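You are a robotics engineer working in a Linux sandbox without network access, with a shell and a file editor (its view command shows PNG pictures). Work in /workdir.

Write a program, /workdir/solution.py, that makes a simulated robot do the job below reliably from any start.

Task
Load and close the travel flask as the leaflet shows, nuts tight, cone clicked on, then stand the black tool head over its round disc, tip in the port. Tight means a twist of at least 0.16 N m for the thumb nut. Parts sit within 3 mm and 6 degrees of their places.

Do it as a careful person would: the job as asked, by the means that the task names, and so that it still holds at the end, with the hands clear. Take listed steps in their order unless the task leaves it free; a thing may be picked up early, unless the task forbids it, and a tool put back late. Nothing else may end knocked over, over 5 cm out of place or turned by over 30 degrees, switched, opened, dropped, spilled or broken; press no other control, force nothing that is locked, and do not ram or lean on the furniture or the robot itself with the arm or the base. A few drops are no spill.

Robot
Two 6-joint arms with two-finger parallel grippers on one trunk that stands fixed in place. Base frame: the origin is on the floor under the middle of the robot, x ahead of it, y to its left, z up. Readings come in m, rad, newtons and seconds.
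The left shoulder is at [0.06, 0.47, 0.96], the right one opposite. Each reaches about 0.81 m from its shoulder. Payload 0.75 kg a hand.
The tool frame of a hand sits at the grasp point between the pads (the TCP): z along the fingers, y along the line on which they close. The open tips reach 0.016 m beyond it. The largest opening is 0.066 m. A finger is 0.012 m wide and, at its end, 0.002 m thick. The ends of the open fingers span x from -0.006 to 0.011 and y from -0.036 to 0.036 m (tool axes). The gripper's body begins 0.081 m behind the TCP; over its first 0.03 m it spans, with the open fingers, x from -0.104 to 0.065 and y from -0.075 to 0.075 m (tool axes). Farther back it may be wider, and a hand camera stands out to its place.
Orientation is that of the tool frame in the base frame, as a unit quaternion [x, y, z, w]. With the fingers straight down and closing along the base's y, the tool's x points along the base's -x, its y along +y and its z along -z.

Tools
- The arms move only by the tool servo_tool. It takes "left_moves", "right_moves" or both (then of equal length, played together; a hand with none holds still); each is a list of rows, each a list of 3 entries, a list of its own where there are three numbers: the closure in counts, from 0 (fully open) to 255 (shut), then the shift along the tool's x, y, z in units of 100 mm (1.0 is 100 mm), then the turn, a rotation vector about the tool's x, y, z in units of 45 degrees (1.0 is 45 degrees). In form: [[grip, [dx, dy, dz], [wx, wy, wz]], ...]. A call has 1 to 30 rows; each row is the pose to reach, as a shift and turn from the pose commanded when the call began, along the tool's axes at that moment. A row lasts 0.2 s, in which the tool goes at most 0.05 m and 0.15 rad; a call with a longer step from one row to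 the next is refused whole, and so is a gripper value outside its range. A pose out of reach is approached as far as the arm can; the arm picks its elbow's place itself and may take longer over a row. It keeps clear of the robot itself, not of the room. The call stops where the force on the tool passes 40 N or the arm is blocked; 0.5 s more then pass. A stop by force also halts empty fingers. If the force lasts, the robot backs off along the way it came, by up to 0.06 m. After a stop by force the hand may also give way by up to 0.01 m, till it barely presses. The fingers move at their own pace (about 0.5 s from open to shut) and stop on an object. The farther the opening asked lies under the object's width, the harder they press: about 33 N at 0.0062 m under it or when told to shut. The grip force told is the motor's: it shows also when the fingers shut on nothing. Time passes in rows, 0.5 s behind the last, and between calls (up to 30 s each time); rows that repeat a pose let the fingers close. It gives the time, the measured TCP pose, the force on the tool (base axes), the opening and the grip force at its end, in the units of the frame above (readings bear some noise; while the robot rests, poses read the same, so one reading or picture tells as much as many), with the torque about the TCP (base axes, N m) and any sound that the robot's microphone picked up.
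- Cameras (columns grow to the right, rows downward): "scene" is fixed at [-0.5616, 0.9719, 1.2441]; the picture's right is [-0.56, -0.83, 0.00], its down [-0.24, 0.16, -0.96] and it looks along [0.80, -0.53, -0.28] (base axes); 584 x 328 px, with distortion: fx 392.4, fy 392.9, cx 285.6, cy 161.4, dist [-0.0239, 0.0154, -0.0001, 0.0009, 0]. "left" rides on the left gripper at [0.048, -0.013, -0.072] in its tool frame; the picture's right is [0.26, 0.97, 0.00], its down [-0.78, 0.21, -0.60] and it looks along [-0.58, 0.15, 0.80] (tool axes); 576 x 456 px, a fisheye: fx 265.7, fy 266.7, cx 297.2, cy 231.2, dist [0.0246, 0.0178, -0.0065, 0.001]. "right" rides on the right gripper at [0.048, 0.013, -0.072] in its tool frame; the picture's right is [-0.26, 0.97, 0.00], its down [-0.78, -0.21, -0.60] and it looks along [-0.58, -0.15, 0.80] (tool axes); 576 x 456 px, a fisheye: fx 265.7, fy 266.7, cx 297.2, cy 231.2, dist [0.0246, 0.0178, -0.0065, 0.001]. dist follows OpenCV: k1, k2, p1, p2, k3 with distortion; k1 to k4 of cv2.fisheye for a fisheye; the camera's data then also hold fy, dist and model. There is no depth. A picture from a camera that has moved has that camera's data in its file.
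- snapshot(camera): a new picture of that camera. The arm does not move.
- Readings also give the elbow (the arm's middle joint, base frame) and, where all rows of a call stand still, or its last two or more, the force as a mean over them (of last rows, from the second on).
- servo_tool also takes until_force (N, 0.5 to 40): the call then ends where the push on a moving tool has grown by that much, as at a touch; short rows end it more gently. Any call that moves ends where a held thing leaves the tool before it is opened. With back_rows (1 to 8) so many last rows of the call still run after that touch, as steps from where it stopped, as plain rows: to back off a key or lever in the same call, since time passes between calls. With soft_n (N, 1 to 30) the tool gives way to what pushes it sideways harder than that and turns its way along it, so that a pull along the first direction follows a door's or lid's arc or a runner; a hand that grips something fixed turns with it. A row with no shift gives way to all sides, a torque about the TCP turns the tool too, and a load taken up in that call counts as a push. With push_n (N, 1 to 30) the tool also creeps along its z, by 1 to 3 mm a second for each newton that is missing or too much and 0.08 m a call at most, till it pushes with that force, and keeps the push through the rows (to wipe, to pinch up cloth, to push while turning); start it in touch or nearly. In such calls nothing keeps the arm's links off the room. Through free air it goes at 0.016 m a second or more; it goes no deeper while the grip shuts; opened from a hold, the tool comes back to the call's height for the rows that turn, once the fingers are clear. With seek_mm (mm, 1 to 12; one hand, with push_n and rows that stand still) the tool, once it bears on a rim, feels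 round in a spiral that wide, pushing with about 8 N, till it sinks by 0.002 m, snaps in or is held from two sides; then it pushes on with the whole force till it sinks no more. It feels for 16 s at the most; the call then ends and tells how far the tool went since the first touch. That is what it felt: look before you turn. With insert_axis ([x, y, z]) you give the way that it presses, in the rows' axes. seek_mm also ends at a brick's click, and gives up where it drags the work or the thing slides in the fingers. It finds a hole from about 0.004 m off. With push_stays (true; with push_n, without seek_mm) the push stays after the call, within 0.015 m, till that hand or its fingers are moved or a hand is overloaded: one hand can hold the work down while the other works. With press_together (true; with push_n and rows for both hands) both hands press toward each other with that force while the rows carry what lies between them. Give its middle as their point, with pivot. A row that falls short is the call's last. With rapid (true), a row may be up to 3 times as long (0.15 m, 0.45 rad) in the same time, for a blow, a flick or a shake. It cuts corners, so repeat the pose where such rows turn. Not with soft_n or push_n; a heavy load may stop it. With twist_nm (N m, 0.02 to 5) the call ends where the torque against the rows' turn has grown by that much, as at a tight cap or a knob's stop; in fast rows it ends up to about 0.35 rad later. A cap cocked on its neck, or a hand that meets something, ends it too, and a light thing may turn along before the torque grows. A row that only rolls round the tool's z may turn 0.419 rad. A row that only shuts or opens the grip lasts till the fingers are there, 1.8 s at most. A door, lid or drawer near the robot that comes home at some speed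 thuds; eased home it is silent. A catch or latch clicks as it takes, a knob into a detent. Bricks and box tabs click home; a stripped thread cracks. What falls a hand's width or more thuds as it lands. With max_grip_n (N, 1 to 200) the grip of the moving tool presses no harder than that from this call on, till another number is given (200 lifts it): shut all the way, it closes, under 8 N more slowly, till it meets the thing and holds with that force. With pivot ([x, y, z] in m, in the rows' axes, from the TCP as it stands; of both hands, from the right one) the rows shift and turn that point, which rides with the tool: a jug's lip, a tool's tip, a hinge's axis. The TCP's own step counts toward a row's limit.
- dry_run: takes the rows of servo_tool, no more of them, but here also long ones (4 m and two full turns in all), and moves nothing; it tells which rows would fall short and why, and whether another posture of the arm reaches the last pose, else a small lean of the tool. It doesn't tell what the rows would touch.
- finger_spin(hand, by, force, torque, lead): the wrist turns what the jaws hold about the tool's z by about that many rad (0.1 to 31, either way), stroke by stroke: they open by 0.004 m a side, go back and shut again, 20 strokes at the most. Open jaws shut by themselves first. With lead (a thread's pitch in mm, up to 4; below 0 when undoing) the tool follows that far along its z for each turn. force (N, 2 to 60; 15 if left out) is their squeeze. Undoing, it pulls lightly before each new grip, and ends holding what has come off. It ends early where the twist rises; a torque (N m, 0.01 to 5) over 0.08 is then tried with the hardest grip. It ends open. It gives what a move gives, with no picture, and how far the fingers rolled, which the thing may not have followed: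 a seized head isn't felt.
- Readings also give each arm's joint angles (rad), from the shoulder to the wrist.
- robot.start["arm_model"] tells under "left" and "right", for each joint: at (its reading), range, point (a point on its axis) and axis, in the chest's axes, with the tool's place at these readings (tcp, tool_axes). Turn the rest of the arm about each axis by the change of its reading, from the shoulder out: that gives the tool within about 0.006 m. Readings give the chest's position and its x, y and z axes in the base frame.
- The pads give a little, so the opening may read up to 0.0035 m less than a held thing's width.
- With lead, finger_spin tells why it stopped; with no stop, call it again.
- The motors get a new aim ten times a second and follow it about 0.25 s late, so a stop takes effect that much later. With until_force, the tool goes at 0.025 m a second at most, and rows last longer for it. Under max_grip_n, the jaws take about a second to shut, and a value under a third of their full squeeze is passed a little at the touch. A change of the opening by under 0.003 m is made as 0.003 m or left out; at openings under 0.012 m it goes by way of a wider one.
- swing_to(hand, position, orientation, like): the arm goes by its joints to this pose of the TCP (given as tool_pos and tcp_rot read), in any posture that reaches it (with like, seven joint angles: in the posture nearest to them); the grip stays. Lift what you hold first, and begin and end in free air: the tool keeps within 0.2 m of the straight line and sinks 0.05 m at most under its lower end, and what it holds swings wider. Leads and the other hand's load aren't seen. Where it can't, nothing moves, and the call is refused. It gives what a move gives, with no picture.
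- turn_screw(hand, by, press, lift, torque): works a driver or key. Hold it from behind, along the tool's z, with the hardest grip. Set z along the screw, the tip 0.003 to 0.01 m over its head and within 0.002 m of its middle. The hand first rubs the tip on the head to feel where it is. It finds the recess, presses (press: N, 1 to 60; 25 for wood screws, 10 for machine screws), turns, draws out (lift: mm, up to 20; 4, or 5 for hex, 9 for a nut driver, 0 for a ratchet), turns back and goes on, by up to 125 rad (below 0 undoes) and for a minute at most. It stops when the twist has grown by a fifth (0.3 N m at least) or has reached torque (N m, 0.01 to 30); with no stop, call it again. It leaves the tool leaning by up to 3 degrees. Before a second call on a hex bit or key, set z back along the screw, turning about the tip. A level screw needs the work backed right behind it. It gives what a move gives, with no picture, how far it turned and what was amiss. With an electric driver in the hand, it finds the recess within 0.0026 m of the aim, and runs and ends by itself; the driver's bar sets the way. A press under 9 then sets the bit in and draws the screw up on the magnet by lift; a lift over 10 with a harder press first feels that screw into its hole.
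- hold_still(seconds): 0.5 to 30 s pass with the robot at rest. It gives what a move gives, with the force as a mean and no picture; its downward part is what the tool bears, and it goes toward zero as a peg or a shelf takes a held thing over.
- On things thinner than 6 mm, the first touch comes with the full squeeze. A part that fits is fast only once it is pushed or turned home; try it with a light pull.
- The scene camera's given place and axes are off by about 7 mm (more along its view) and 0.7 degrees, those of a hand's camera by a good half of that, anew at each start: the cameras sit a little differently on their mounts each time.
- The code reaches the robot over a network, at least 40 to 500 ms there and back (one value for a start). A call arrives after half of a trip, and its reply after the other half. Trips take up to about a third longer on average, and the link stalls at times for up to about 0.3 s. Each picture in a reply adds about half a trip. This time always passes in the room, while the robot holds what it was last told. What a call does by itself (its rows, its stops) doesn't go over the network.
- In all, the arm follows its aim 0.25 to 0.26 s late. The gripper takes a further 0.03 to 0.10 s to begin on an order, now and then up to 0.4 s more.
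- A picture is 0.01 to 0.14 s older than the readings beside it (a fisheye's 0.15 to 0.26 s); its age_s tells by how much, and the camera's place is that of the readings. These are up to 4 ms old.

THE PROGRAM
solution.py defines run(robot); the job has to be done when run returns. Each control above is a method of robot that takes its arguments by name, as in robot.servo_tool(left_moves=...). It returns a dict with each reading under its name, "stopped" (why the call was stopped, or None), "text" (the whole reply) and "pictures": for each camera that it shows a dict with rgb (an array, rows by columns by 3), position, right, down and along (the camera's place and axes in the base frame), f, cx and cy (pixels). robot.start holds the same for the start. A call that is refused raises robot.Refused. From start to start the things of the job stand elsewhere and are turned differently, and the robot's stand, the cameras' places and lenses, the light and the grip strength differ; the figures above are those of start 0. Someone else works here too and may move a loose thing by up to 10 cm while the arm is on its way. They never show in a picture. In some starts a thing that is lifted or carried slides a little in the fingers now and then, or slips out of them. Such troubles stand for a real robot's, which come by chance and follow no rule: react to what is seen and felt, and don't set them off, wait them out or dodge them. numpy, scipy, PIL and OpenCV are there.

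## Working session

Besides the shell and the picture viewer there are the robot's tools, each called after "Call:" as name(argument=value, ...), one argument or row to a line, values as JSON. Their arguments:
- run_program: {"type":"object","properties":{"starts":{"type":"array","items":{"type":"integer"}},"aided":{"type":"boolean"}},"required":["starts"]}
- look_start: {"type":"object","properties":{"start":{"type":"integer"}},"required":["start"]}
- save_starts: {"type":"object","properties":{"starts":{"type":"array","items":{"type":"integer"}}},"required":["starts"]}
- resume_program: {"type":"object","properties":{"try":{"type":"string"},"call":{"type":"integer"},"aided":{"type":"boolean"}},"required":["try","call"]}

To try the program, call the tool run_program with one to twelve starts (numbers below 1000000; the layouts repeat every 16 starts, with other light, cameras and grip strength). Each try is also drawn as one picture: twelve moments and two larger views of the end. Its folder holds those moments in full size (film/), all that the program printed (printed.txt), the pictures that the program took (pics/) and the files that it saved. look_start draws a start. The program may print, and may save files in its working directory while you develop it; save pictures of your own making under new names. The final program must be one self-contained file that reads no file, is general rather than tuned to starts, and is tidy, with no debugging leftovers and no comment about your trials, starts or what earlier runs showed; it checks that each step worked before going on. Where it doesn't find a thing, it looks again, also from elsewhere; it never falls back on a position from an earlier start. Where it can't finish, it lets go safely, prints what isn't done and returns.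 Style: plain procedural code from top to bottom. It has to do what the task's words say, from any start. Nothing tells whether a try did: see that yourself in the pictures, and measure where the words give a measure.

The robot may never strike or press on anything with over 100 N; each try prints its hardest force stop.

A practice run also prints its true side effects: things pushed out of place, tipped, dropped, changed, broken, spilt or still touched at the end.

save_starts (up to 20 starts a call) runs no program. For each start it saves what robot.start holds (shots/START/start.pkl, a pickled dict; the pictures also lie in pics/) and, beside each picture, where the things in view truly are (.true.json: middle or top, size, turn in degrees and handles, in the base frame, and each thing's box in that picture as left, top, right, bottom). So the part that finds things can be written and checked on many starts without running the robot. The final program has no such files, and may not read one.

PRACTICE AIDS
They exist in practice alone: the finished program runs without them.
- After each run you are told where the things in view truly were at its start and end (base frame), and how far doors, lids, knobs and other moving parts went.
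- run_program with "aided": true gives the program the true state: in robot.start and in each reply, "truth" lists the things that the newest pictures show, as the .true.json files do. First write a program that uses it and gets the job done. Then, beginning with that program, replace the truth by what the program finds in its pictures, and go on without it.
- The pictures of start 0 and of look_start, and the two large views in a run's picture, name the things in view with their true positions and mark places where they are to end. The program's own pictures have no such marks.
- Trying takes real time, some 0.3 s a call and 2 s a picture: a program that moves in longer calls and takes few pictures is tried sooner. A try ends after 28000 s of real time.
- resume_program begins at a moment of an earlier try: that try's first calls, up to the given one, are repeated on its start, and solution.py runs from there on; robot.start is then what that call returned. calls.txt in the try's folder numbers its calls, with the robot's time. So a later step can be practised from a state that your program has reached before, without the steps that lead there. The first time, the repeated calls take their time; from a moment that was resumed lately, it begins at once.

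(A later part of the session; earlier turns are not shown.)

```bash
cd /workdir && cat S && W=130 ./S 033 | head -150
```

```text
#!/bin/bash
# summary of runs: S run-prefix...
for r in "$@"; do for d in runs/$r*; do echo "## $d"; grep -E 'checkpoint|plan|search|SLID|sought|!|Error|Trouble|weak|DONE|stroke|FAILED|LOST|route|arrived|drag|FLASK' $d/log.txt | grep -v -e 'torque grew' -e 'None | stops so' | sed -e 's/  */ /g' -e 's/\[ /[/g' -e 's/^\[\([0-9]*\) [0-9]*s\]/\1/' -e 's/== checkpoint [0-9]*/==/' -e 's/ last / /' | cut -c1-${W:-130}; done; done
## runs/033_start144
0 == find the flask
37 == find the parts
37 plan teal puck 0 True to [-18.1 -31.1 36. ] 0 lean 37
44 search teal puck [-50.3 -327.3 -0.1] lean 0.0 az -84 sup 0.68 col 0.67 n 109
44 plan teal puck 0 True to [-18.1 -31.1 36. ] 0 lean 37
74 == load the teal puck
74 plan purple puck 1 False to [-79.6 -320.1 0. ] 0 lean 20
98 plan purple puck 0 True to [-17.8 31.3 36. ] 0 lean 31
123 == load the purple puck
123 plan orange puck 0 True to [36.1 -0.2 36. ] 0 lean 37
155 == load the orange puck
155 plan lid 0 True to [0.1 0. 88. ] 0 lean 0
184 == lay the lid on
184 plan first nut 1 False to [-94.6 -200.1 0. ] 0 lean 0
205 plan first nut 0 True to [0.5 83.1 106. ] 0 lean 0
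236 stroke first nut left 325 lean 0
291 FLASK MOVED [0. 0. 0.] -> [-1. 1. 0.]
317 == tighten the first nut
317 plan second nut 1 False to [-44.5 -245. 4.7] 46 lean 19
338 plan second nut 0 True to [1.1 -80.9 106. ] 0 lean 46
358 look: weak localisation 0.52
366 stroke second nut left 320 lean 0
371 look: weak localisation 0.54
423 FLASK MOVED [-1. 0. 0.] -> [-3. 0. -1.]
451 == tighten the second nut
451 plan disc 0 True to [-2.1 -0.5 94. ] 0 lean 24
462 ! servo_tool stopped in row 7 (left hand): the held thing left the tool; the commanded pose is now the measured one | stopped 
466 search disc [45.8 -186.1 0.3] lean 0.0 az -61 sup 0.81 col 0.87 n 128
471 plan disc 0 True to [-1.9 -0.6 94. ] 0 lean 24
488 SLID disc [-4.7 1.5 123.1] lean 2.3 az -54 sup 0.57 col 0.58 n 103 chg [-1.3 0.2 -4.3 0.3 2. -0. ]
496 == lay the disc in
496 plan cone 0 True to [-2.3 0.1 103. ] 0 lean 0
533 ! servo_tool None | heard: snap
536 == click the cone on
536 plan tool head 0 True to [-2.1 0.3 84.8] 0 lean 46
553 look: weak localisation 0.54
568 == stand the tool head in the port
568 ALL DONE
## runs/033_start145
0 == find the flask
36 == find the parts
36 plan teal puck 1 True to [-18.1 -30.9 36. ] 0 lean 7
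66 == load the teal puck
66 plan purple puck 1 True to [-17.8 31.5 36. ] 0 lean 16
90 == load the purple puck
90 plan orange puck 1 True to [36.1 0. 36. ] 0 lean 31
105 ! servo_tool stopped in row 11 (right hand): the held thing left the tool; the commanded pose is now the measured one | stoppe
109 search orange puck [22.6 -320.7 0.1] lean 0.0 az 95 sup 0.87 col 0.76 n 89
114 plan orange puck 1 True to [36. 0.4 36. ] 0 lean 31
144 == load the orange puck
144 plan lid 0 True to [-0. 0.5 88. ] 0 lean 0
147 route lack 5.9 vias 4
159 route lid lack 5.0 vias 4
163 SLID lid [0.3 3.3 123.3] lean 1.7 az -131 sup 0.73 col 0.91 n 120 chg [-0.6 0.6 -4.3 1.5 -1. -1.6]
173 == lay the lid on
173 plan first nut 1 False to [-94.6 -95.1 0. ] 0 lean 8
193 plan first nut 0 True to [0.1 83.6 106. ] 0 lean 0
207 SLID first nut [-92.4 -93.6 30.9] lean 3.1 az -146 sup 0.79 col 0.94 n 41 chg [1.9 0.1 -1.7 -0.5 -3. -0. ]
224 stroke first nut left 325 lean 0
303 == tighten the first nut
303 plan second nut 1 True to [0.1 -82. 106. ] 0 lean 16
326 stroke second nut left 115 lean 16
467 == tighten the second nut
467 plan disc 1 True to [0.7 -0.6 94. ] 0 lean 31
508 == lay the disc in
508 plan cone 0 True to [0.9 -1.4 103. ] 0 lean 16
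541 ! servo_tool None | heard: snap
544 == click the cone on
544 plan tool head 1 True to [1.3 -1.4 84.8] 0 lean 39
580 == stand the tool head in the port
580 ALL DONE
## runs/033_start146
0 == find the flask
37 == find the parts
37 plan teal puck 1 False to [-94.6 -95.1 0. ] 0 lean 8
56 plan teal puck 0 True to [-17.8 -31.1 36. ] 0 lean 16
88 == load the teal puck
88 plan purple puck 1 False to [-94.6 -95.1 0. ] 0 lean 8
101 route purple puck lack 3.5 vias 4
108 plan purple puck 0 True to [-17.5 31.2 36. ] 0 lean 16
140 == load the purple puck
140 plan orange puck 1 False to [-94.6 -95.1 0. ] 0 lean 8
161 plan orange puck 0 True to [36.3 -0.2 36. ] 0 lean 24
190 == load the orange puck
190 plan lid 0 True to [0.3 -0. 88. ] 0 lean 0
208 look: weak localisation 0.55
215 == lay the lid on
215 plan first nut 1 False to [-94.6 -95.1 0. ] 0 lean 8
236 plan first nut 0 True to [0.7 83.1 106. ] 0 lean 24
276 stroke first nut left 325 lean 0
360 == tighten the first nut
360 plan second nut 1 True to [0.6 -82.5 106. ] 0 lean 31
364 plan second nut 1 True to [0.6 -82.5 106. ] 0 lean 21
404 ! servo_tool stopped in row 3 (right hand): it sank and bears again, or is held from two sides; the commanded pose is now the 
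404 sought second nut [-1.1 -0.9 -2.3 0.7 1.9 -0.2]
408 stroke second nut right 90 lean 40
435 FLASK MOVED [0. 1. 1.] -> [0. 0. 0.]
595 == tighten the second nut
595 plan disc 1 True to [0.3 -1.1 94. ] 0 lean 40
611 look: weak localisation 0.53
614 look: weak localisation 0.54
617 look: weak localisation 0.47
625 == lay the disc in
625 plan cone 0 True to [1.4 -0.5 103. ] 0 lean 31
666 ! servo_tool None | heard: snap
669 == click the cone on
669 plan dislodge tool head 1 2.28
681 drag tool head 0.668 -38 to [121.3 -212.9 17.5]
685 plan tool head 1 False to [-69.9 -180.1 9.3] 83 lean 30
690 search tool head [42.1 -309.8 10.3] lean 85.2 az 49 sup 0.63 col 0.78 n 207
690 plan tool head 1 False to [59.9 -264.9 9.3] 83 lean 29
708 plan tool head 1 True to [1. -1.9 84.8] 0 lean 3
753 == stand the tool head in the port
753 ALL DONE
## runs/033_start147
0 == find the flask
37 == find the parts
37 plan teal puck 0 True to [-18.2 -31.2 36. ] 0 lean 37
71 == load the teal puck
71 plan purple puck 1 False to [-49.6 -185.1 0. ] 0 lean 28
95 plan purple puck 0 True to [-17.9 31.2 36. ] 0 lean 0
125 == load the purple puck
125 plan orange puck 1 False to [-49.6 -185.1 0. ] 0 lean 0
144 plan orange puck 0 True to [36. -0.2 36. ] 0 lean 0
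174 == load the orange puck
174 plan lid 0 True to [-0. -0.1 88. ] 0 lean 0
202 == lay the lid on
202 plan first nut 1 False to [-49.6 -185.1 0. ] 0 lean 0
222 plan first nut 0 True to [0.3 83. 106. ] 0 lean 0
256 stroke first nut left 325 lean 0
282 FLASK MOVED [0. 0. 0.] -> [-1. 1. 1.]
334 == tighten the first nut
334 plan second nut 1 False to [-49.6 -185.1 0. ] 0 lean 14
355 plan second nut 0 True to [1.2 -80.9 106. ] 0 lean 0
386 stroke second nut left 325 lean 0
391 look: weak localisation 0.55
411 FLASK MOVED [-1. 1. 1.] -> [-2. 2. 1.]
467 == tighten the second nut
467 plan disc 0 True to [-2.8 1.9 94. ] 0 lean 24
495 == lay the disc in
495 plan cone 0 True to [-2.7 3.1 103. ] 0 lean 0
526 ! servo_tool None | heard: snap
529 == click the cone on
529 plan tool head 0 True to [-2.7 3.3 84.8] 0 lean 40
563 == stand the tool head in the port
563 ALL DONE
## runs/033_start148
0 == find the flask
37 == find the parts
```

```bash
cd /workdir && W=130 ./S 033 | sed -n '149,420p' | grep -v -e ' == ' -e 'weak local'
```

```text
37 plan teal puck 1 False to [-34.6 -230.1 0. ] 0 lean 6
56 plan teal puck 0 True to [-18.1 -31.2 36. ] 0 lean 31
91 plan purple puck 1 False to [-34.6 -230.1 0. ] 0 lean 0
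110 plan purple puck 0 True to [-18. 31.2 36. ] 0 lean 31
135 plan orange puck 1 False to [-34.6 -230.1 0. ] 0 lean 0
154 plan orange puck 0 True to [36. -0.1 36. ] 0 lean 31
185 plan lid 0 True to [-0. -0. 88.] 0 lean 0
197 route lid lack 5.5 vias 4
221 plan first nut 1 False to [-49.6 -185.1 0. ] 0 lean 8
243 plan first nut 0 True to [0.2 83.1 106. ] 0 lean 16
274 stroke first nut left 320 lean 0
357 plan second nut 1 True to [-0.1 -82.6 106. ] 0 lean 31
364 plan second nut 1 True to [-0.1 -82.6 106. ] 0 lean 14
397 stroke second nut left 115 lean 16
593 stroke second nut left 115 lean 16
654 FLASK MOVED [-3. 0. -2.] -> [-4. -1. -3.]
665 plan disc 1 False to [10.4 -215.1 0. ] 0 lean 16
688 plan disc 0 True to [-3.2 -0.2 94. ] 0 lean 37
722 plan cone 0 True to [-3.6 0.4 103. ] 0 lean 8
761 ! servo_tool None | heard: snap
764 plan dislodge tool head 1 1.64
777 drag tool head 0.656 -45 to [113.7 -199. 17.8]
781 plan tool head 1 False to [59.9 -264.9 9.3] 83 lean 38
803 plan tool head 1 True to [-4.1 0.8 84.8] 0 lean 12
837 ALL DONE
## runs/033_start150
37 plan teal puck 0 True to [-17.9 -31.2 36. ] 0 lean 24
68 plan purple puck 1 False to [-34.6 -170.1 0. ] 0 lean 9
70 route lack 2.2 vias 4
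74 search purple puck [53.4 -442.5 -8.9] lean 0.0 az -124 sup 0.86 col 0.62 n 89
74 plan purple puck 1 False to [-34.6 -170.1 0. ] 0 lean 16
95 plan purple puck 0 True to [-17.8 31.2 36. ] 0 lean 0
106 plan purple puck 0 True to [-17.8 31.2 36. ] 0 lean 0
134 plan orange puck 1 False to [-34.6 -170.1 0. ] 0 lean 8
153 plan orange puck 0 True to [36.1 -0.1 36. ] 0 lean 0
176 plan lid 0 True to [0.1 -0. 88. ] 0 lean 0
207 plan first nut 1 False to [-49.6 -185.1 0. ] 0 lean 0
227 plan first nut 0 True to [0.3 83.1 106. ] 0 lean 0
244 SLID first nut [1.4 85.2 128.7] lean 4.5 az -26 sup 0.68 col 0.62 n 39 chg [-0.9 0.2 -2.9 0.8 4.6 -0. ]
258 stroke first nut left 320 lean 0
337 plan second nut 1 False to [-49.6 -185.1 0. ] 0 lean 0
338 route lack 3.8 vias 4
359 plan second nut 0 True to [-0.1 -82.6 106. ] 0 lean 0
387 stroke second nut left 315 lean 0
414 FLASK MOVED [-2. 1. 0.] -> [-4. 1. -2.]
428 FLASK MOVED [-4. 1. -2.] -> [-5. 1. -3.]
471 plan disc 0 True to [-6.3 0.9 94. ] 0 lean 16
503 plan cone 0 True to [-5.4 0.3 103. ] 0 lean 0
540 ! servo_tool None | heard: snap
543 plan tool head 0 True to [-6.2 0.5 84.8] 0 lean 39
563 SLID tool head [39.9 -339.9 42.6] lean 82.7 az 91 sup 0.73 col 0.80 n 146 chg [-0.2 0.4 1.5 0.3 1.4 -0. ]
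567 plan tool head 0 True to [-6.2 0.5 84.8] 0 lean 33
602 ALL DONE
## runs/033_start151
36 plan teal puck 1 False to [-94.6 -95.1 0. ] 0 lean 0
55 plan teal puck 0 True to [-18. -31.3 36. ] 0 lean 8
87 plan purple puck 1 True to [-17.9 31.1 36. ] 0 lean 37
115 plan orange puck 1 True to [36. -0.2 36. ] 0 lean 24
142 plan lid 0 True to [0. -0.1 88. ] 0 lean 0
170 plan first nut 1 False to [-94.6 -95.1 0. ] 0 lean 8
191 plan first nut 0 True to [0.2 83. 106. ] 0 lean 0
219 stroke first nut left 320 lean 0
298 plan second nut 1 True to [-0.1 -83.1 106. ] 0 lean 24
319 SLID second nut [-3.5 -82.7 110.1] lean 1.3 az -47 sup 0.60 col 0.51 n 47 chg [0.4 -0. -2.7 -0.9 -0.2 0. ]
327 stroke second nut right 100 lean 24
362 FLASK MOVED [-1. 0. 0.] -> [-1. -1. -1.]
448 FLASK MOVED [-3. -4. -3.] -> [-3. -5. -4.]
524 plan disc 1 True to [-3.2 -5. 94. ] 0 lean 37
558 plan cone 0 True to [-3.3 -4.6 103. ] 0 lean 31
596 ! servo_tool None | heard: snap
599 plan tool head 1 False to [-69.9 -135.1 9.4] 83 lean 46
622 plan tool head 1 True to [-3.3 -4.4 84.8] 0 lean 2
655 ALL DONE
## runs/033_start152
37 plan teal puck 1 False to [-34.6 -230.1 0. ] 0 lean 0
56 plan teal puck 0 True to [-18.1 -31.1 36. ] 0 lean 24
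82 plan purple puck 1 False to [-34.6 -230.1 0. ] 0 lean 16
94 ! servo_tool stopped in row 7 (right hand): the held thing left the tool; the commanded pose is now the measured one | stopped 
98 search purple puck [104. -295.1 -0.1] lean 0.0 az 121 sup 0.78 col 0.61 n 90
105 plan purple puck 1 False to [-34.6 -230.1 0. ] 0 lean 16
123 SLID purple puck [-35. -235.3 18.9] lean 0.7 az 114 sup 0.83 col 0.72 n 72 chg [-1. -0.4 -4.1 -0.7 0.4 0. ]
127 plan purple puck 0 True to [-17.8 31.2 36. ] 0 lean 25
159 plan orange puck 1 False to [-34.6 -230.1 0. ] 0 lean 16
180 plan orange puck 0 True to [36.3 0.2 36. ] 0 lean 24
212 plan lid 0 True to [0.3 0.1 88. ] 0 lean 0
245 plan first nut 0 True to [0.1 83.2 106. ] 0 lean 42
276 stroke first nut left 325 lean 0
319 FLASK MOVED [0. 0. 0.] -> [-1. 1. 1.]
357 plan second nut 1 False to [-94.6 -95.1 0. ] 0 lean 24
359 route lack 7.5 vias 4
382 plan second nut 0 False to [-94.6 -200.1 0. ] 0 lean 8
404 plan second nut 0 True to [0.5 -82.3 106. ] 0 lean 0
432 stroke second nut left 320 lean 0
494 FLASK MOVED [-1. 1. 1.] -> [-2. 1. 0.]
511 plan disc 0 True to [-3.1 1. 94. ] 0 lean 31
539 plan cone 0 True to [-3.3 1.3 103. ] 0 lean 0
571 ! servo_tool None | heard: snap
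574 plan dislodge tool head 1 2.24
587 drag tool head 0.731 -7 to [179.1 -202.8 17.6]
591 plan tool head 1 False to [59.9 -264.9 9.3] 83 lean 46
612 plan tool head 0 True to [-3. 1.6 84.8] 0 lean 12
630 SLID tool head [-4.3 3.2 151.7] lean 0.7 az -40 sup 0.76 col 0.18 n 116 chg [-0.5 -0.3 -5. -0.2 -0.1 0. ]
658 ALL DONE
## runs/033_start154
37 plan teal puck 1 False to [-94.6 -95.1 0. ] 0 lean 8
56 plan teal puck 0 True to [-18. -31.3 36. ] 0 lean 16
86 plan purple puck 1 False to [-94.6 -95.1 0. ] 0 lean 36
98 route purple puck lack 3.8 vias 4
106 plan purple puck 0 True to [-17.8 31.1 36. ] 0 lean 16
139 plan orange puck 1 False to [-94.6 -95.1 0. ] 0 lean 8
158 plan orange puck 0 True to [36.1 -0.2 36. ] 0 lean 24
188 plan lid 0 True to [0.1 -0.1 88. ] 0 lean 0
213 plan first nut 1 False to [-94.6 -95.1 0. ] 0 lean 8
234 plan first nut 0 True to [0.3 83. 106. ] 0 lean 24
261 stroke first nut left 320 lean 0
355 plan second nut 1 True to [-0.1 -83.4 106. ] 0 lean 18
368 SLID second nut [-118.2 -288.1 23.9] lean 16.9 az -179 sup 0.68 col 0.59 n 41 chg [4.7 -0.1 2.1 -0.1 -17. -0.1]
386 stroke second nut left 85 lean 40
493 FLASK MOVED [-2. 0. -1.] -> [-2. -1. -2.]
629 stroke second nut right 95 lean 40
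689 plan disc 1 True to [-2.7 -1.4 94. ] 0 lean 40
722 SLID disc [-6.3 -8.4 123.4] lean 42.5 az -127 sup 0.43 col 0.73 n 93 chg [11.2 -0.2 7. -1.5 -40.1 -0.5]
723 ! servo_tool stopped in row 7 (right hand): the held thing left the tool; the commanded pose is now the measured one | stopped
733 search disc [-2.4 -2.2 93.7] lean 1.4 az 24 sup 0.63 col 0.86 n 252
736 plan cone 0 True to [-2.6 -2.6 103. ] 0 lean 37
775 ! servo_tool None | heard: snap
778 plan dislodge tool head 1 2.25
790 drag tool head inf 0 to [191.7 -144.2 15.9]
794 plan dislodge tool head 1 1.18
802 drag tool head 0.685 -15 to [153.4 -229.5 17.4]
806 plan tool head 1 False to [-69.9 -180.1 9.4] 83 lean 38
828 plan tool head 1 True to [-1.9 -2.7 84.8] 0 lean 2
855 ALL DONE
## runs/033_start156
36 plan teal puck 1 True to [-18.2 -31.1 36. ] 0 lean 16
65 plan purple puck 1 True to [-17.9 31.3 36. ] 0 lean 31
88 plan orange puck 1 True to [36. -0.2 36. ] 0 lean 31
112 plan lid 0 True to [-0. 0. 88.] 0 lean 0
115 route lack 6.5 vias 4
127 route lid lack 5.2 vias 4
143 plan first nut 1 False to [-94.6 -95.1 0. ] 0 lean 8
164 plan first nut 0 True to [0.4 83.1 106. ] 0 lean 0
178 SLID first nut [-93.8 -93.5 29.5] lean 2.4 az -136 sup 0.81 col 0.92 n 41 chg [1.6 0. -1.6 0. -2.6 -0. ]
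189 stroke first nut left 325 lean 0
268 plan second nut 1 True to [0. -82.8 106. ] 0 lean 16
298 stroke second nut right 110 lean 16
476 plan disc 1 True to [-0.2 -3.7 94. ] 0 lean 31
504 plan cone 0 True to [-0.7 -3.1 103. ] 0 lean 16
540 ! servo_tool None | heard: snap
543 plan tool head 1 False to [-5. -153.2 9.4] 83 lean 36
566 plan tool head 1 True to [-0.8 -3.1 84.8] 0 lean 3
575 ! servo_tool stopped in row 6 (right hand): the held thing left the tool; the commanded pose is now the measured one | stopped
584 search tool head [-3.9 -153.3 8.7] lean 82.5 az -89 sup 0.67 col 0.89 n 195
587 plan tool head 1 True to [-0.9 -3. 84.8] 0 lean 2
621 ALL DONE
## runs/033_start158
37 plan teal puck 1 False to [-4.6 -155.1 0. ] 0 lean 8
58 plan teal puck 0 True to [-18. -31.1 36. ] 0 lean 8
94 plan purple puck 1 False to [-94.6 -275.1 0. ] 0 lean 0
95 route lack 3.9 vias 4
114 plan purple puck 0 True to [-17.7 31.2 36. ] 0 lean 24
146 plan orange puck 1 False to [-79.6 -320.1 0. ] 0 lean 0
165 plan orange puck 0 True to [36.2 -0.2 36. ] 0 lean 37
196 plan lid 0 True to [0.2 -0. 88. ] 0 lean 0
223 plan first nut 0 False to [-94.6 -95.1 0. ] 0 lean 24
245 plan first nut 0 True to [0.5 83.1 106. ] 0 lean 0
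271 stroke first nut left 325 lean 0
292 FLASK MOVED [0. 0. 0.] -> [-1. 1. 1.]
368 plan second nut 0 True to [1.4 -80.6 106. ] 0 lean 41
396 ! servo_tool stopped in row 3 (left hand): it sank and bears again, or is held from two sides; the commanded pose is now the m
396 sought second nut [2.9 -1. -4.5 -0.4 -1.2 -0.6]
400 stroke second nut left 325 lean 0
444 FLASK MOVED [-1. 1. 0.] -> [-3. 1. -1.]
452 FLASK MOVED [-3. 1. -1.] -> [-2. 1. 0.]
459 FLASK MOVED [-2. 1. 0.] -> [-4. 1. -1.]
467 FLASK MOVED [-4. 1. -1.] -> [-5. 1. -2.]
483 plan disc 0 True to [-4.4 1.2 94. ] 0 lean 31
515 plan cone 0 True to [-2.4 1.6 103. ] 0 lean 0
549 ! servo_tool None | heard: snap
551 plan dislodge tool head 1 2.22
564 drag tool head inf 0 to [191.8 -142.7 15.5]
568 plan dislodge tool head 1 1.50
578 drag tool head 0.737 -7 to [179.3 -202.5 17.4]
582 plan dislodge tool head 1 1.23
582 route lack 3.2 vias 4
593 drag tool head 0.651 -22 to [124.4 -272.1 17.5]
597 plan tool head 1 False to [59.9 -264.9 9.4] 83 lean 21
617 plan tool head 0 True to [-2.3 1.5 84.8] 0 lean 12
652 ALL DONE
## runs/033_start159
37 plan teal puck 0 True to [-18. -31.2 36. ] 0 lean 37
```

```bash
cd /workdir && sed -n 1,520p final.py
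```

```text
"""Load and close the travel flask, then stand the tool head in its port.

All poses are 4 x 4 matrices in the frame of the work: its origin lies on the top of the
board under the middle of the flask, x points away from the robot and z up. Each hand
finds its own place in that frame from the edges of board and flask in its pictures.
"""
from contextlib import suppress
from types import SimpleNamespace as Record

import cv2
import numpy as np
from scipy.spatial.transform import Rotation

MM, DEG = 1e-3, np.pi / 180
X, Y, Z = 0, 1, 2
UP = np.array([0.0, 0.0, 1.0])

cell = Record()


class Trouble(Exception):
    """A step cannot be done."""


class Lost(Exception):
    """A part has slipped out of the fingers."""


MISHAPS = Trouble, Lost, ValueError, cv2.error


# ---------------------------------------------------------------- geometry

def frame(rotation=np.eye(3), position=(0, 0, 0)):
    rotation, position = np.asarray(rotation, float), np.asarray(position, float)
    T = np.zeros(np.broadcast_shapes(rotation.shape[:-2], position.shape[:-1]) + (4, 4))
    T[..., :3, :3], T[..., :3, 3], T[..., 3, 3] = rotation, position, 1
    return T


def shift(x=0, y=0, z=0):
    return frame(position=np.stack(np.broadcast_arrays(x, y, z), -1))


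def turn(axis, angle):
    i, j = (axis + 1) % 3, (axis + 2) % 3
    T = frame(position=np.zeros(np.shape(angle) + (3,)))
    T[..., i, i] = T[..., j, j] = np.cos(angle)
    T[..., j, i] = np.sin(angle)
    T[..., i, j] = -T[..., j, i]
    return T


def nudge(step):
    """The pose change for a shift and a rotation vector, six numbers in all."""
    step = np.array(step, float)
    return frame(Rotation.from_rotvec(step[..., 3:]).as_matrix(), step[..., :3])


def gap(A, B):
    """The six numbers that nudge pose A to pose B."""
    T = inverse(A) @ B
    return np.concatenate([T[..., :3, 3], Rotation.from_matrix(T[..., :3, :3]).as_rotvec()], -1)


def inverse(T):
    back = np.swapaxes(T[..., :3, :3], -1, -2)
    return frame(back, -(back @ T[..., :3, 3:])[..., 0])


def apply(T, points):
    return np.asarray(points) @ np.swapaxes(T[..., :3, :3], -1, -2) + T[..., None, :3, 3]


def length(v):
    return np.linalg.norm(v, axis=-1)


def unit(v):
    return v / (length(v)[..., None] + 1e-12)


def lean(T):
    """The angle between a pose's z axis and the vertical."""
    return np.arccos(np.clip(T[..., 2, 2], -1, 1))


def tipped(T, axis):
    """Pose T turned about its origin, the shortest way, till its z runs along the axis."""
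    about = np.cross(T[:3, 2], axis)
    angle = np.arctan2(length(about), T[:3, 2] @ axis)
    return frame(Rotation.from_rotvec(unit(about) * angle).as_matrix() @ T[:3, :3], T[:3, 3])


def between(A, B, share):
    """Poses on the straight way from A to B."""
    return A @ nudge(np.multiply.outer(share, gap(A, B)))


def circle(radius, z, count, x=0, y=0):
    """Points on a level circle, each with its tangent."""
    a = np.arange(count) * 2 * np.pi / count
    return np.c_[x + radius * np.cos(a), y + radius * np.sin(a), z + 0 * a, -np.sin(a), np.cos(a), 0 * a]


def line(start, end, count):
    """Points on a straight line, each with its tangent."""
    start, end = np.array(start, float), np.array(end, float)
    share = (np.arange(count)[:, None] + 0.5) / count
    return np.c_[start + (end - start) * share, np.tile(unit(end - start), (count, 1))]


def apply_to_curve(T, curve):
    return np.c_[apply(T, curve[:, :3]), curve[:, 3:] @ T[:3, :3].T]


def spread(shifts, turns):
    """A pose covariance from standard deviations in mm and degrees."""
    return np.diag(np.r_[np.ones(3) * shifts * MM, np.ones(3) * turns * DEG] ** 2)


# ---------------------------------------------------------------- shapes of the things

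CELL_SIZE, HALO = 0.5 * MM, 60 * MM
BENCH, FLANGE, FLOOR, STUD_TOP, STUD_OFFSET = -8 * MM, 88 * MM, 36 * MM, 112 * MM, 83.1 * MM
LID_TOP, RECESS, DISC_TOP = 12 * MM, 6 * MM, 8 * MM
BOARD = np.array([[-108.6, -379.1], [108.6, 328.5]]) * MM
BENCH_TOP = np.array([[-150, -560], [250, 350]]) * MM

# Boxes that the hands stay out of: bench, board, console, leaflet stand, lamps, dewar, pegs.
FURNITURE = np.array([
    [[-152, -1200, -300], [900, 900, -8]],
    [[-110, -380, -9], [110, 330, 0]],
    [[255, -700, -9], [900, 900, 190]],
    [[-152, 365, -9], [900, 900, 190]],
    [[152, -440, -9], [255, -368, 170]],
    [[100, -600, -9], [255, -448, 170]],
    [[-200, -1200, -9], [900, -640, 190]],
    [[-51, -280, -1], [-45, -274, 8]],
    [[-75, -228, -1], [-69, -222, 8]],
]) * MM
# In the robot's base frame: the board's top, and the front edge and top of the plate that carries the arms.
BOARD_HEIGHT, PLATE_FRONT, PLATE_TOP = 0.808, 0.176, 0.846


def solid(profile, rims, sides):
    """A turned body from its (radius, height) profile in mm.

    rims and sides name the corners and stretches of the profile that show as edges.
    """
    profile = np.array(profile, float) * MM
    radius, height = profile.max(0)
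    filled = np.zeros((round((height + 2 * HALO) / CELL_SIZE), round((radius + HALO) / CELL_SIZE)), np.uint8)
    cv2.fillPoly(filled, [np.round((profile + [0, HALO]) / CELL_SIZE * 16).astype(np.int32)], 1, shift=4)
    outside, inside = (cv2.distanceTransform(image, cv2.DIST_L2, 5) for image in (1 - filled, filled))
    field = np.where(filled, 1 - inside, outside) * CELL_SIZE
    skin = []
    for a, b in zip(profile, np.roll(profile, -1, 0)):
        for r, z in np.linspace(a, b, int(length(b - a) / (14 * MM)) + 1, endpoint=False):
            skin.append(circle(r, z, int(np.clip(r / (0.9 * MM), 1, 32)))[:, :3])
    return Record(profile=profile, rims=rims, sides=sides, radius=radius, height=height, field=field,
                  skin=np.vstack(skin), middle=shift(z=height / 2), size=np.hypot(radius, height / 2),
                  holes=np.zeros((0, 6)), bare=None, hull=None)


PUCK = solid([(0, 0), (24.5, 0), (24.8, 1.5), (24.75, 16.1), (6.1, 16.1), (6.1, 44.1), (0, 44.1)], [2, 3, 5], [2, 4])
NUT = solid([(2.6, 0), (7, 0), (7, 5.3), (12, 5.3), (11.8, 15.3), (2.6, 15.3)], [0, 1, 3, 4, 5], [1, 3])
CONE = solid([(13, 0), (26.5, 0), (26.9, 0.6), (26.9, 3), (18.8, 27.6), (8.7, 27.8), (6.2, 25), (6.2, 12), (13, 12)],
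             [2, 4, 5, 6], [3])
DISC = solid([(7.1, 0), (55, 0), (55, 8.2), (13, 8.2), (13, 19.7), (7.1, 19.8)], [2, 4, 5], [3])
LID = solid([(48, 0), (96.5, 0), (96.5, 11), (96.1, 11.7), (58.5, 12), (56.5, 10), (56.5, 6.2), (47.8, 6.2)],
            [0, 3, 7], [])
LID.holes = np.vstack([circle(2.55 * MM, LID_TOP, 16, y=y) for y in (-STUD_OFFSET, STUD_OFFSET)])
# Circles within which a part does not show its colour.
CONE.bare, LID.bare = (18.8 * MM, 27.6 * MM), (48 * MM, RECESS)
TOOL = solid([(0, 0), (6, 0), (6, 30), (5, 30), (5, 45.7), (14.75, 45.7), (14.75, 136), (20, 142), (20, 151.8),
              (28.1, 151.8), (28.3, 184), (26, 185), (0, 185)], [1, 5, 7, 9, 10], [1, 5, 9])
# All that the nub on the tool head's side may take up, whichever way it points.
TOOL.hull = solid([*TOOL.profile[:10] / MM, (39, 157), (39, 175), *TOOL.profile[10:] / MM], [], [])
FLASK = solid([(0, 0), (80, 0), (80, 50), (98, 50), (98, 87), (96.8, 88.2), (68.4, 88.4), (68, 87), (68, 36),
               (0, 36)], [], [])
STUD = solid([(0, 0), (2.5, 0), (2.5, 24), (0, 24)], [2], [1])


def describe_part(shape, weight, postures, tries, wobble, rests=(), play=((1.2, 0.5, 0.6), (0.7, 3, 0.1))):
    """Give a shape the traits of a loose part.

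    postures are the ways it may be found lying: lean in degrees, in how many directions, and the
    odds. So many guesses at its pose are tried, each good to wobble degrees. rests are the leans at
    which it can be let go while it is set upright, and play the mm and degrees by which it shifts
    in a closing hand.
    """
    vars(shape).update(weight=weight, balance=shape.middle, postures=postures, tries=tries, wobble=wobble,
                       rests=rests, play=play, last_resort=None)


describe_part(PUCK, 0.8, [(0, 1, 1), (18, 6, 0.85), (90, 10, 0.5), (122, 10, 0.5)], 12, 8, (45, 90))
describe_part(NUT, 0.3, [(0, 1, 1), (45, 8, 0.7), (90, 8, 0.7), (180, 1, 0.6), (135, 8, 0.4)], 40, 12, (46, 100))
describe_part(CONE, 0.5, [(0, 1, 1), (16, 6, 0.7), (180, 1, 0.5), (108, 10, 0.4)], 14, 7, (45, 108))
describe_part(DISC, 1.1, [(0, 1, 1)], 3, 3)
describe_part(LID, 2.8, [(0, 1, 1)], 3, 2, play=((1.5, 1.5, 0.5), (0.4, 0.4, 1.5)))
describe_part(TOOL, 5.5, [(83, 48, 1)], 10, 3, (83,), ((2, 1, 2), (4, 6, 0.1)))
TOOL.balance = shift(z=133 * MM)

RING = solid([(25.4, 0), (29, 0), (29, 7.2), (25.4, 7.2)], [2, 3], [])
SEATS = turn(Z, np.arange(3) * 120 * DEG) @ shift(36 * MM, 0, FLOOR)
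PEG = solid([(0, 0), (2.5, 0), (2.5, 8), (0, 8)], [], [])
PEGS = [(PEG, shift(-48 * MM, -277 * MM)), (PEG, shift(-72 * MM, -225 * MM))]
FIXTURES = [(FLASK, np.eye(4)), (STUD, shift(0, -STUD_OFFSET, FLANGE)), (STUD, shift(0, STUD_OFFSET, FLANGE))]


def distance(shape, T, points):
    """How far points lie outside a body at pose T; 0 or less within it."""
    local = (points - T[:3, 3]) @ T[:3, :3]
    rows = np.clip((local[..., 2] + HALO) / CELL_SIZE + 0.5, 0, shape.field.shape[0] - 1)
    columns = np.minimum(np.hypot(local[..., 0], local[..., 1]) / CELL_SIZE + 0.5, shape.field.shape[1] - 1)
    return shape.field[rows.astype(int), columns.astype(int)]


def screened(shape, T, eye, points):
    """Which points a body at pose T hides from the eye."""
    way = unit(eye - points)
    to_middle = (T @ shape.middle)[:3, 3] - points
    along = (to_middle * way).sum(1)
    half = np.sqrt(np.maximum(shape.size ** 2 - (to_middle ** 2).sum(1) + along ** 2, 0))
    near, far = np.maximum(along - half, 0.7 * MM), np.minimum(along + half, length(eye - points))
    hidden = far > near
    depth = near[hidden, None] + (far - near)[hidden, None] * np.linspace(0, 1, 60) ** 1.5
    hidden[hidden] = (distance(shape, T, points[hidden, None] + way[hidden, None] * depth[..., None]) < 0).any(1)
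    return hidden


def outline(shape, T, eye):
    """The edges of a body at pose T that face the eye, as points with tangents."""
    local = apply(inverse(T), [eye])[0]
    curves = [shape.holes]
    for r, z in shape.profile[shape.rims]:
        curves.append(circle(r, z, int(np.clip(r / (0.45 * MM), 14, 90))))
    for i in shape.sides:
        (r0, z0), (r1, z1) = shape.profile[i:i + 2]
        cosine = (r0 + (local[2] - z0) * (r1 - r0) / (z1 - z0)) / (length(local[:2]) + 1e-9)
        if abs(cosine) < 0.93:
            for a in np.arctan2(local[1], local[0]) + np.arccos(cosine) * np.array([-1, 1]):
                curves.append(line((r0 * np.cos(a), r0 * np.sin(a), z0), (r1 * np.cos(a), r1 * np.sin(a), z1),
                                   int(3 + abs(z1 - z0) / (4 * MM))))
    curve = apply_to_curve(T, np.vstack(curves))
    return curve[~screened(shape, T, eye, curve[:, :3])]


def ground(points):
    """The height of the board or the bench under points."""
    on_board = ((points[..., :2] > BOARD[0]) & (points[..., :2] < BOARD[1])).all(-1)
    return np.where(on_board, 0, BENCH)


# A finger in cross sections, in mm: z, its span in x, and its span outward from the grip.
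# FINGER has some room to spare, FINGER_SEEN is what the camera sees of it.
FINGER = np.array([(16, -4, 9, 0, 2.5), (10, -6, 11, 0, 4.5), (3, -9, 12, 0, 8), (-5, -12, 14, 0, 11),
                   (-14, -15, 16, 0, 15), (-25, -19, 19, 0, 20), (-37, -23, 23, 0, 24), (-50, -27, 27, 0, 27),
                   (-68, -22, 22, 0, 30)]) * MM
FINGER_SEEN = np.array([(16, -1.4, 7, 0, 2.3), (14, -2.3, 8.5, 0.1, 3.2), (-5, -9.2, 12.4, 2, 11.3),
                        (-25, -16.4, 16.4, 4, 19.8), (-37, -20.8, 22.5, 5.1, 27), (-50, -26, 27, 6.4, 31),
                        (-68, -24, 22, 7, 45)]) * MM
PAD_MIDDLE, FINGER_TIP, FULL_OPENING = 2.5 * MM, 16 * MM, 66 * MM


def box_skin(low, high):
    """Points on the faces of a box given in mm."""
    counts = [int((b - a) / 22) + 2 for a, b in zip(low, high)]
    grid = np.stack(np.meshgrid(*map(np.linspace, low, high, counts)), -1).reshape(-1, 3)
    return grid[((grid == low) | (grid == high)).any(1)] * MM


# The gripper's rail, its two cameras and the wrist.
PALM = np.vstack([box_skin((-32, -75, -102), (20, 75, -70)), box_skin((36, -28, -90), (65, 28, -64)),
                  box_skin((-108, -22, -138), (-50, 22, -88)), box_skin((-32, -42, -200), (32, 42, -135))[::2]])


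def finger_points(opening, sections=FINGER):
    """Points round the cross sections of both fingers: finger, section, point, xyz."""
    z, low, high, inner, outer = sections.T[..., None]
    across, out = np.array([[0, 0.5, 1, 1, 0.5, 0], [0, 0, 0, 1, 1, 1]])
    one = np.stack(np.broadcast_arrays(low + (high - low) * across, opening / 2 + inner + (outer - inner) * out, z), -1)
    return np.stack([one, one * [1, -1, 1]])


def finger_edges(opening):
    """The edges of the fingers that their hand's camera sees."""
    one = np.vstack([line((8.25, 2.72, 15), (16.41, 19.68, -25), 20), line((-21.72, 5.47, -40), (-2.32, 0.16, 14), 30),
                     line((-1.2, -0.1, 16), (6.2, -0.05, 16), 6)])
    one[:, :3] = one[:, :3] * MM + [0, opening / 2, 0]
    return np.vstack([one, one * [1, -1, 1, -1, 1, -1]])


# ---------------------------------------------------------------- model of an arm

ELBOW_OFFSET, UPPER_ARM, FOREARM, HAND = 0.05955, 0.3, 0.3, 0.1997
WAIST, SHOULDER, ELBOW, ROLL = np.eye(6)[[0, 1, 2, 5]]
# The ends of the joints, and the narrower range in which work is planned.
JOINT_ENDS = np.array([[-3.05, -1.81, 0.25, -3.05, -1.83, -3.05], [3.05, 1.218, 3.1, 3.05, 2.195, 3.05]])
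LOWEST = np.array([-1.7, -1.0, 0.56, -1.9, 0.3, -2.99])
HIGHEST = np.array([1.7, 1.15, 2.8, 1.9, 2.12, 2.99])
# The shoulder torques between which lifting turns from easy to impossible.
SHOULDER_STRAIN = 13.4, 14.25
# How far each joint gives way per newton metre, and how far friction holds it back: with no load,
# and as a share of what it gives way.
SAG = np.array([2.64, 2.64, 2.64, 7, 7, 7]) * 1e-3
SLACK, LOADED_SLACK = np.array([3.3, 2.45, 2.45, 1.8, 1.8, 4]) * 1e-3, 0.52

# What an arm learns about itself from its pictures: where its shoulder stands, the offsets of its
# joint readings, how its joints yield to weight, the error left near the present pose, and how
# its camera sits.
BASE, OFFSET, YIELD, LOCAL, MOUNT = (slice(i, i + 6) for i in range(0, 30, 6))
DOUBT = np.r_[[12 * MM] * 2, 6 * MM, [0.4 * DEG] * 2, 2 * DEG,
              np.array([1.2, 1.2, 1.5, 2, 1.5, 3]) * DEG,
              np.array([0.01, 0.08, 0.3, 0.8, 0.8, 0.01]) * DEG,
              [0.8 * MM] * 3, [0.2 * DEG] * 3,
              [4 * MM] * 3, [0.3 * DEG] * 3]


def links(q):
    """The poses of elbow, wrist and tool as seen from the shoulder, for joint angles q."""
    q = np.moveaxis(np.asarray(q), -1, 0)
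    elbow = turn(Z, q[0]) @ turn(Y, q[1]) @ shift(ELBOW_OFFSET, 0, UPPER_ARM)
    wrist = elbow @ turn(Y, q[2]) @ shift(z=FOREARM) @ turn(Z, q[3])
    return elbow, wrist, wrist @ turn(Y, q[4]) @ turn(Z, q[5]) @ shift(z=HAND)


def forward(q):
    return links(q)[2]


def backward(T):
    """The joint angles for a tool pose as seen from the shoulder; straight if it is too far."""
    wrist = T[..., :3, 3] - HAND * T[..., :3, 2]
    upper, crank = np.hypot(ELBOW_OFFSET, UPPER_ARM), np.arctan2(ELBOW_OFFSET, UPPER_ARM)
    bend = np.arccos(np.clip((length(wrist) ** 2 - upper ** 2 - FOREARM ** 2) / (2 * upper * FOREARM), -1, 1))
    waist = np.arctan2(wrist[..., 1], wrist[..., 0])
    shoulder = (np.arctan2(length(wrist[..., :2]), wrist[..., 2]) - crank
                - np.arctan2(FOREARM * np.sin(bend), upper + FOREARM * np.cos(bend)))
    rest = turn(Y, -shoulder - bend - crank) @ turn(Z, -waist) @ T
    return np.stack([waist, shoulder, bend + crank, np.arctan2(rest[..., 1, 2], rest[..., 0, 2]), lean(rest),
                     np.arctan2(rest[..., 2, 1], -rest[..., 2, 0])], -1)


def joint_axes(q):
    """For each joint a point on its axis and the axis' direction."""
    elbow, wrist, tool = links(q)
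    at_elbow, at_wrist = elbow[..., :3, 3], wrist[..., :3, 3]
    points = np.stack([0 * at_elbow, 0 * at_elbow, at_elbow, at_wrist, at_wrist, at_wrist], -2)
    axes = np.stack([0 * at_elbow + UP, elbow[..., :3, 1], elbow[..., :3, 1], wrist[..., :3, 2], wrist[..., :3, 1],
                     tool[..., :3, 2]], -2)
    return points, axes


def torques(q, point, force):
    """The torque about each joint of a force that acts at a point of the hand."""
    points, axes = joint_axes(q)
    return (np.cross(point[..., None, :] - points, force) * axes).sum(-1)


def weight(q):
    """The torque of the arm's own weight about each joint."""
    elbow, wrist, tool = (T[..., :3, 3] for T in links(q))
    return (torques(q, elbow / 2, -7.8 * UP) * (np.arange(6) < 2)
            + torques(q, (elbow + wrist) / 2, -7.8 * UP) * (np.arange(6) < 3)
            + torques(q, (wrist + tool) / 2, -8.8 * UP))


def tool_pose(arm, q=None, state=None):
    """Where the tool truly is when the joints read q."""
    q = arm.q if q is None else q
    state = arm.state if state is None else state
    true = q + state[..., OFFSET] + state[..., YIELD] * weight(q)
    return arm.base @ nudge(state[..., BASE]) @ forward(true) @ nudge(state[..., LOCAL])


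def camera_pose(arm, q=None, state=None):
    state = arm.state if state is None else state
    return tool_pose(arm, q, state) @ arm.mount @ nudge(state[..., MOUNT])


def joints_for(arm, T):
    """What the joints read when the tool truly is at pose T."""
    true = backward(inverse(arm.base @ nudge(arm.state[BASE])) @ T @ inverse(nudge(arm.state[LOCAL])))
    q = true - arm.state[OFFSET]
    return q - arm.state[YIELD] * weight(q)


def in_reach(q, ease=0):
    return ((q > LOWEST - ease) & (q < HIGHEST + ease)).all(-1)


def take_readings(reply):
    """Keep each arm's readings; the tool's position refines the coarsely rounded joint angles."""
    for arm in cell.arms:
        q = np.array(reply[arm.name + "_joint angles"])[[0, 1, 3, 4, 5, 6]] * arm.signs
        tool = forward(q)[:3, 3]
        slope = torques(q, np.tile(tool, (3, 1)), np.eye(3)[:, None])
        miss = np.array(reply[arm.name + "_tool_pos"]) - arm.shoulder - tool
        arm.q = q + slope.T @ np.linalg.solve(slope @ slope.T + 0.2 ** 2 * np.eye(3), miss)
        arm.opening = reply[arm.name + "_width"]
        arm.force = np.array(reply.get(arm.name + "_mean force", reply[arm.name + "_wrist_force"]))


def forget(arm):
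    arm.state, arm.doubt, arm.looked_from = np.zeros(30), np.diag(DOUBT ** 2), None


def new_arm(name, side):
    right, along = np.array([0.2563 * side, 0.9666, 0]), np.array([-0.5768, 0.153 * side, 0.8024])
    axes = Rotation.from_matrix(np.c_[right, np.cross(along, right), along]).as_matrix()
    shoulder = np.array([0.06, 0.47 * side, 0.96])
    return Record(name=name, side=side, shoulder=shoulder, signs=np.array([-side, 1, 1, -side, 1, -side]),
                  base=frame(position=shoulder), mount=frame(axes, (0.0484, -0.013 * side, -0.0723)),
                  state=np.zeros(30), doubt=np.diag(DOUBT ** 2), looked_from=None, parked=False, grip=0, part=None,
                  aim=None, aim_known=False, view=None, board_colour=np.array([150, 160, 175]))


# ---------------------------------------------------------------- pictures

def new_view(arm, picture):
    rgb = np.asarray(picture["rgb"])
    return Record(arm=arm, q=arm.q, opening=arm.opening, rgb=rgb, camera=camera_pose(arm),
                  image=cv2.GaussianBlur(np.sqrt(rgb.astype(np.float32) / 255), (0, 0), 0.7),
                  focal=np.array([picture["f"], picture["fy"]]), centre=np.array([picture["cx"], picture["cy"]]),
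                  lens=np.r_[picture["dist"][::-1], 1], free=np.ones(rgb.shape[:2], np.uint8))


def project(view, points):
    """The pixels at which points appear in a fisheye picture."""
    local = (points - view.camera[:3, 3]) @ view.camera[:3, :3]
    off = length(local[..., :2]) + 1e-12
    angle = np.minimum(np.arctan2(off, local[..., 2]), 1.6)
    return local[..., :2] * (angle * np.polyval(view.lens, angle ** 2) / off)[..., None] * view.focal + view.centre


def sample(image, pixels):
    """An image's values at a table of pixels; 0 outside it."""
    table = [np.atleast_2d(pixels[..., axis]).astype(np.float32) for axis in (X, Y)]
    values = cv2.remap(image, *table, cv2.INTER_LINEAR) if pixels.size else image[:0]
    return values.reshape(pixels.shape[:-1] + image.shape[2:])


def mask_fingers(view):
    """Mark the pixels that show the room: within the lens' circle and not behind a finger."""
    free = np.zeros_like(view.free)
    cv2.circle(free, (round(view.centre[0]), round(view.centre[1])), round(1.12 * view.focal[0]), 1, -1)
    free[:3] = free[round(view.centre[1] + 0.55 * view.focal[1]):] = free[:, :3] = free[:, -3:] = 0
    tool = view.camera @ inverse(view.arm.mount @ nudge(view.arm.state[MOUNT]))
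    for finger in project(view, apply(tool, finger_points(view.opening, FINGER_SEEN))):
        for a, b in zip(finger, finger[1:]):
            cv2.fillConvexPoly(free, cv2.convexHull(np.round(np.r_[a, b]).astype(np.int32)), 0)
    view.free = cv2.erode(free, np.ones((5, 5), np.uint8))


def bodies(without=()):
    """Shape and pose of the flask and of all parts whose places are known."""
    return [(shape, cell.flask @ T) for shape, T in FIXTURES] + [
        (part.shape, pose_of(part)) for part in cell.parts
        if part.pose is not None and not any(part is other for other in without)]


def pose_of(part):
    return tool_pose(part.arm) @ part.in_hand if part.arm else part.pose


def visible(view, points, screens):
    seen = sample(view.free, project(view, points)) > 0
    for shape, T in screens:
        seen[seen] = ~screened(shape, T, view.camera[:3, 3], points[seen])
    return seen


def edge_strengths(view, curve, pivot, cover, dark_side):
    """Scan the picture across a curve.

    Returns the strength of the edges at half-pixel steps, and how far each point of the curve
    moves along its scan when the pivot is nudged.
    """
    points = curve[:, :3]
    pixels = project(view, points)
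    along = unit(project(view, points + 1e-4 * curve[:, 3:]) - pixels)
    across = along[:, ::-1] * [1, -1]
    pull = np.stack([((project(view, points + 1e-4 * axis) - pixels) * across).sum(1) for axis in np.eye(3)], 1) / 1e-4
    slope = np.c_[pull @ pivot[:3, :3], np.cross(points - pivot[:3, 3], pull) @ pivot[:3, :3]]
    scan = pixels[:, None] + across[:, None] * (np.arange(-2 * cover, 2 * cover + 1) / 2)[:, None]
    shade = sum(sample(view.image, scan + k * along[:, None]) for k in (-1, 0, 1)) / 3
    change = np.gradient(shade, 0.5, axis=1)
    strength = np.maximum(change.sum(2), 0) / np.sqrt(3) if dark_side else length(change)
    return strength * sample(view.free, scan), slope


def search_step(strength, slope, start, covariance, rng):
    """The nudge that lays the most points on edges, by ever narrower random sampling."""
    cover = strength.shape[1] // 2
    merit = (strength / (strength + 0.025)).astype(np.float32)
    rows, stiffness = np.arange(len(merit)), np.linalg.inv(covariance)
    mean, scatter = np.zeros(6), covariance
    for _ in range(7):
        blur = np.clip(0.45 * np.sqrt(((slope @ scatter) * slope).sum(1).mean()), 1.5, 9)
        steps = mean + rng.standard_normal((1000, 6)) @ np.linalg.cholesky(scatter).T
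        columns = np.clip(steps @ (2 * slope.T) + cover + 0.5, 0, 2 * cover).astype(int)
        score = cv2.GaussianBlur(merit, (0, 1), blur)[rows, columns].mean(1)
        score -= 0.002 * (((start + steps) @ stiffness) * (start + steps)).sum(1)
        best = steps[np.argsort(-score)[:35]]
        mean, scatter = best.mean(0), 1.4 * np.cov(best.T) + 1e-6 * covariance
    return mean


def nearest_edges(strength, window):
    """For each scan the offset, in pixels, and the strength of the best edge near its middle."""
    offsets = (np.arange(strength.shape[1]) - strength.shape[1] // 2) / 2
    before, middle, after = strength[:, :-2], strength[:, 1:-1], strength[:, 2:]
    peaks = middle * (middle >= before) * (middle > after)
    best = np.arange(len(peaks)), np.argmax(peaks * np.exp(-0.5 * (offsets[1:-1] / window) ** 2), 1)
    a, b, c = before[best], middle[best], after[best]
    return offsets[1:-1][best[1]] + 0.5 * np.clip(0.5 * (a - c) / (a - 2 * b + c - 1e-9), -1, 1), peaks[best]
```

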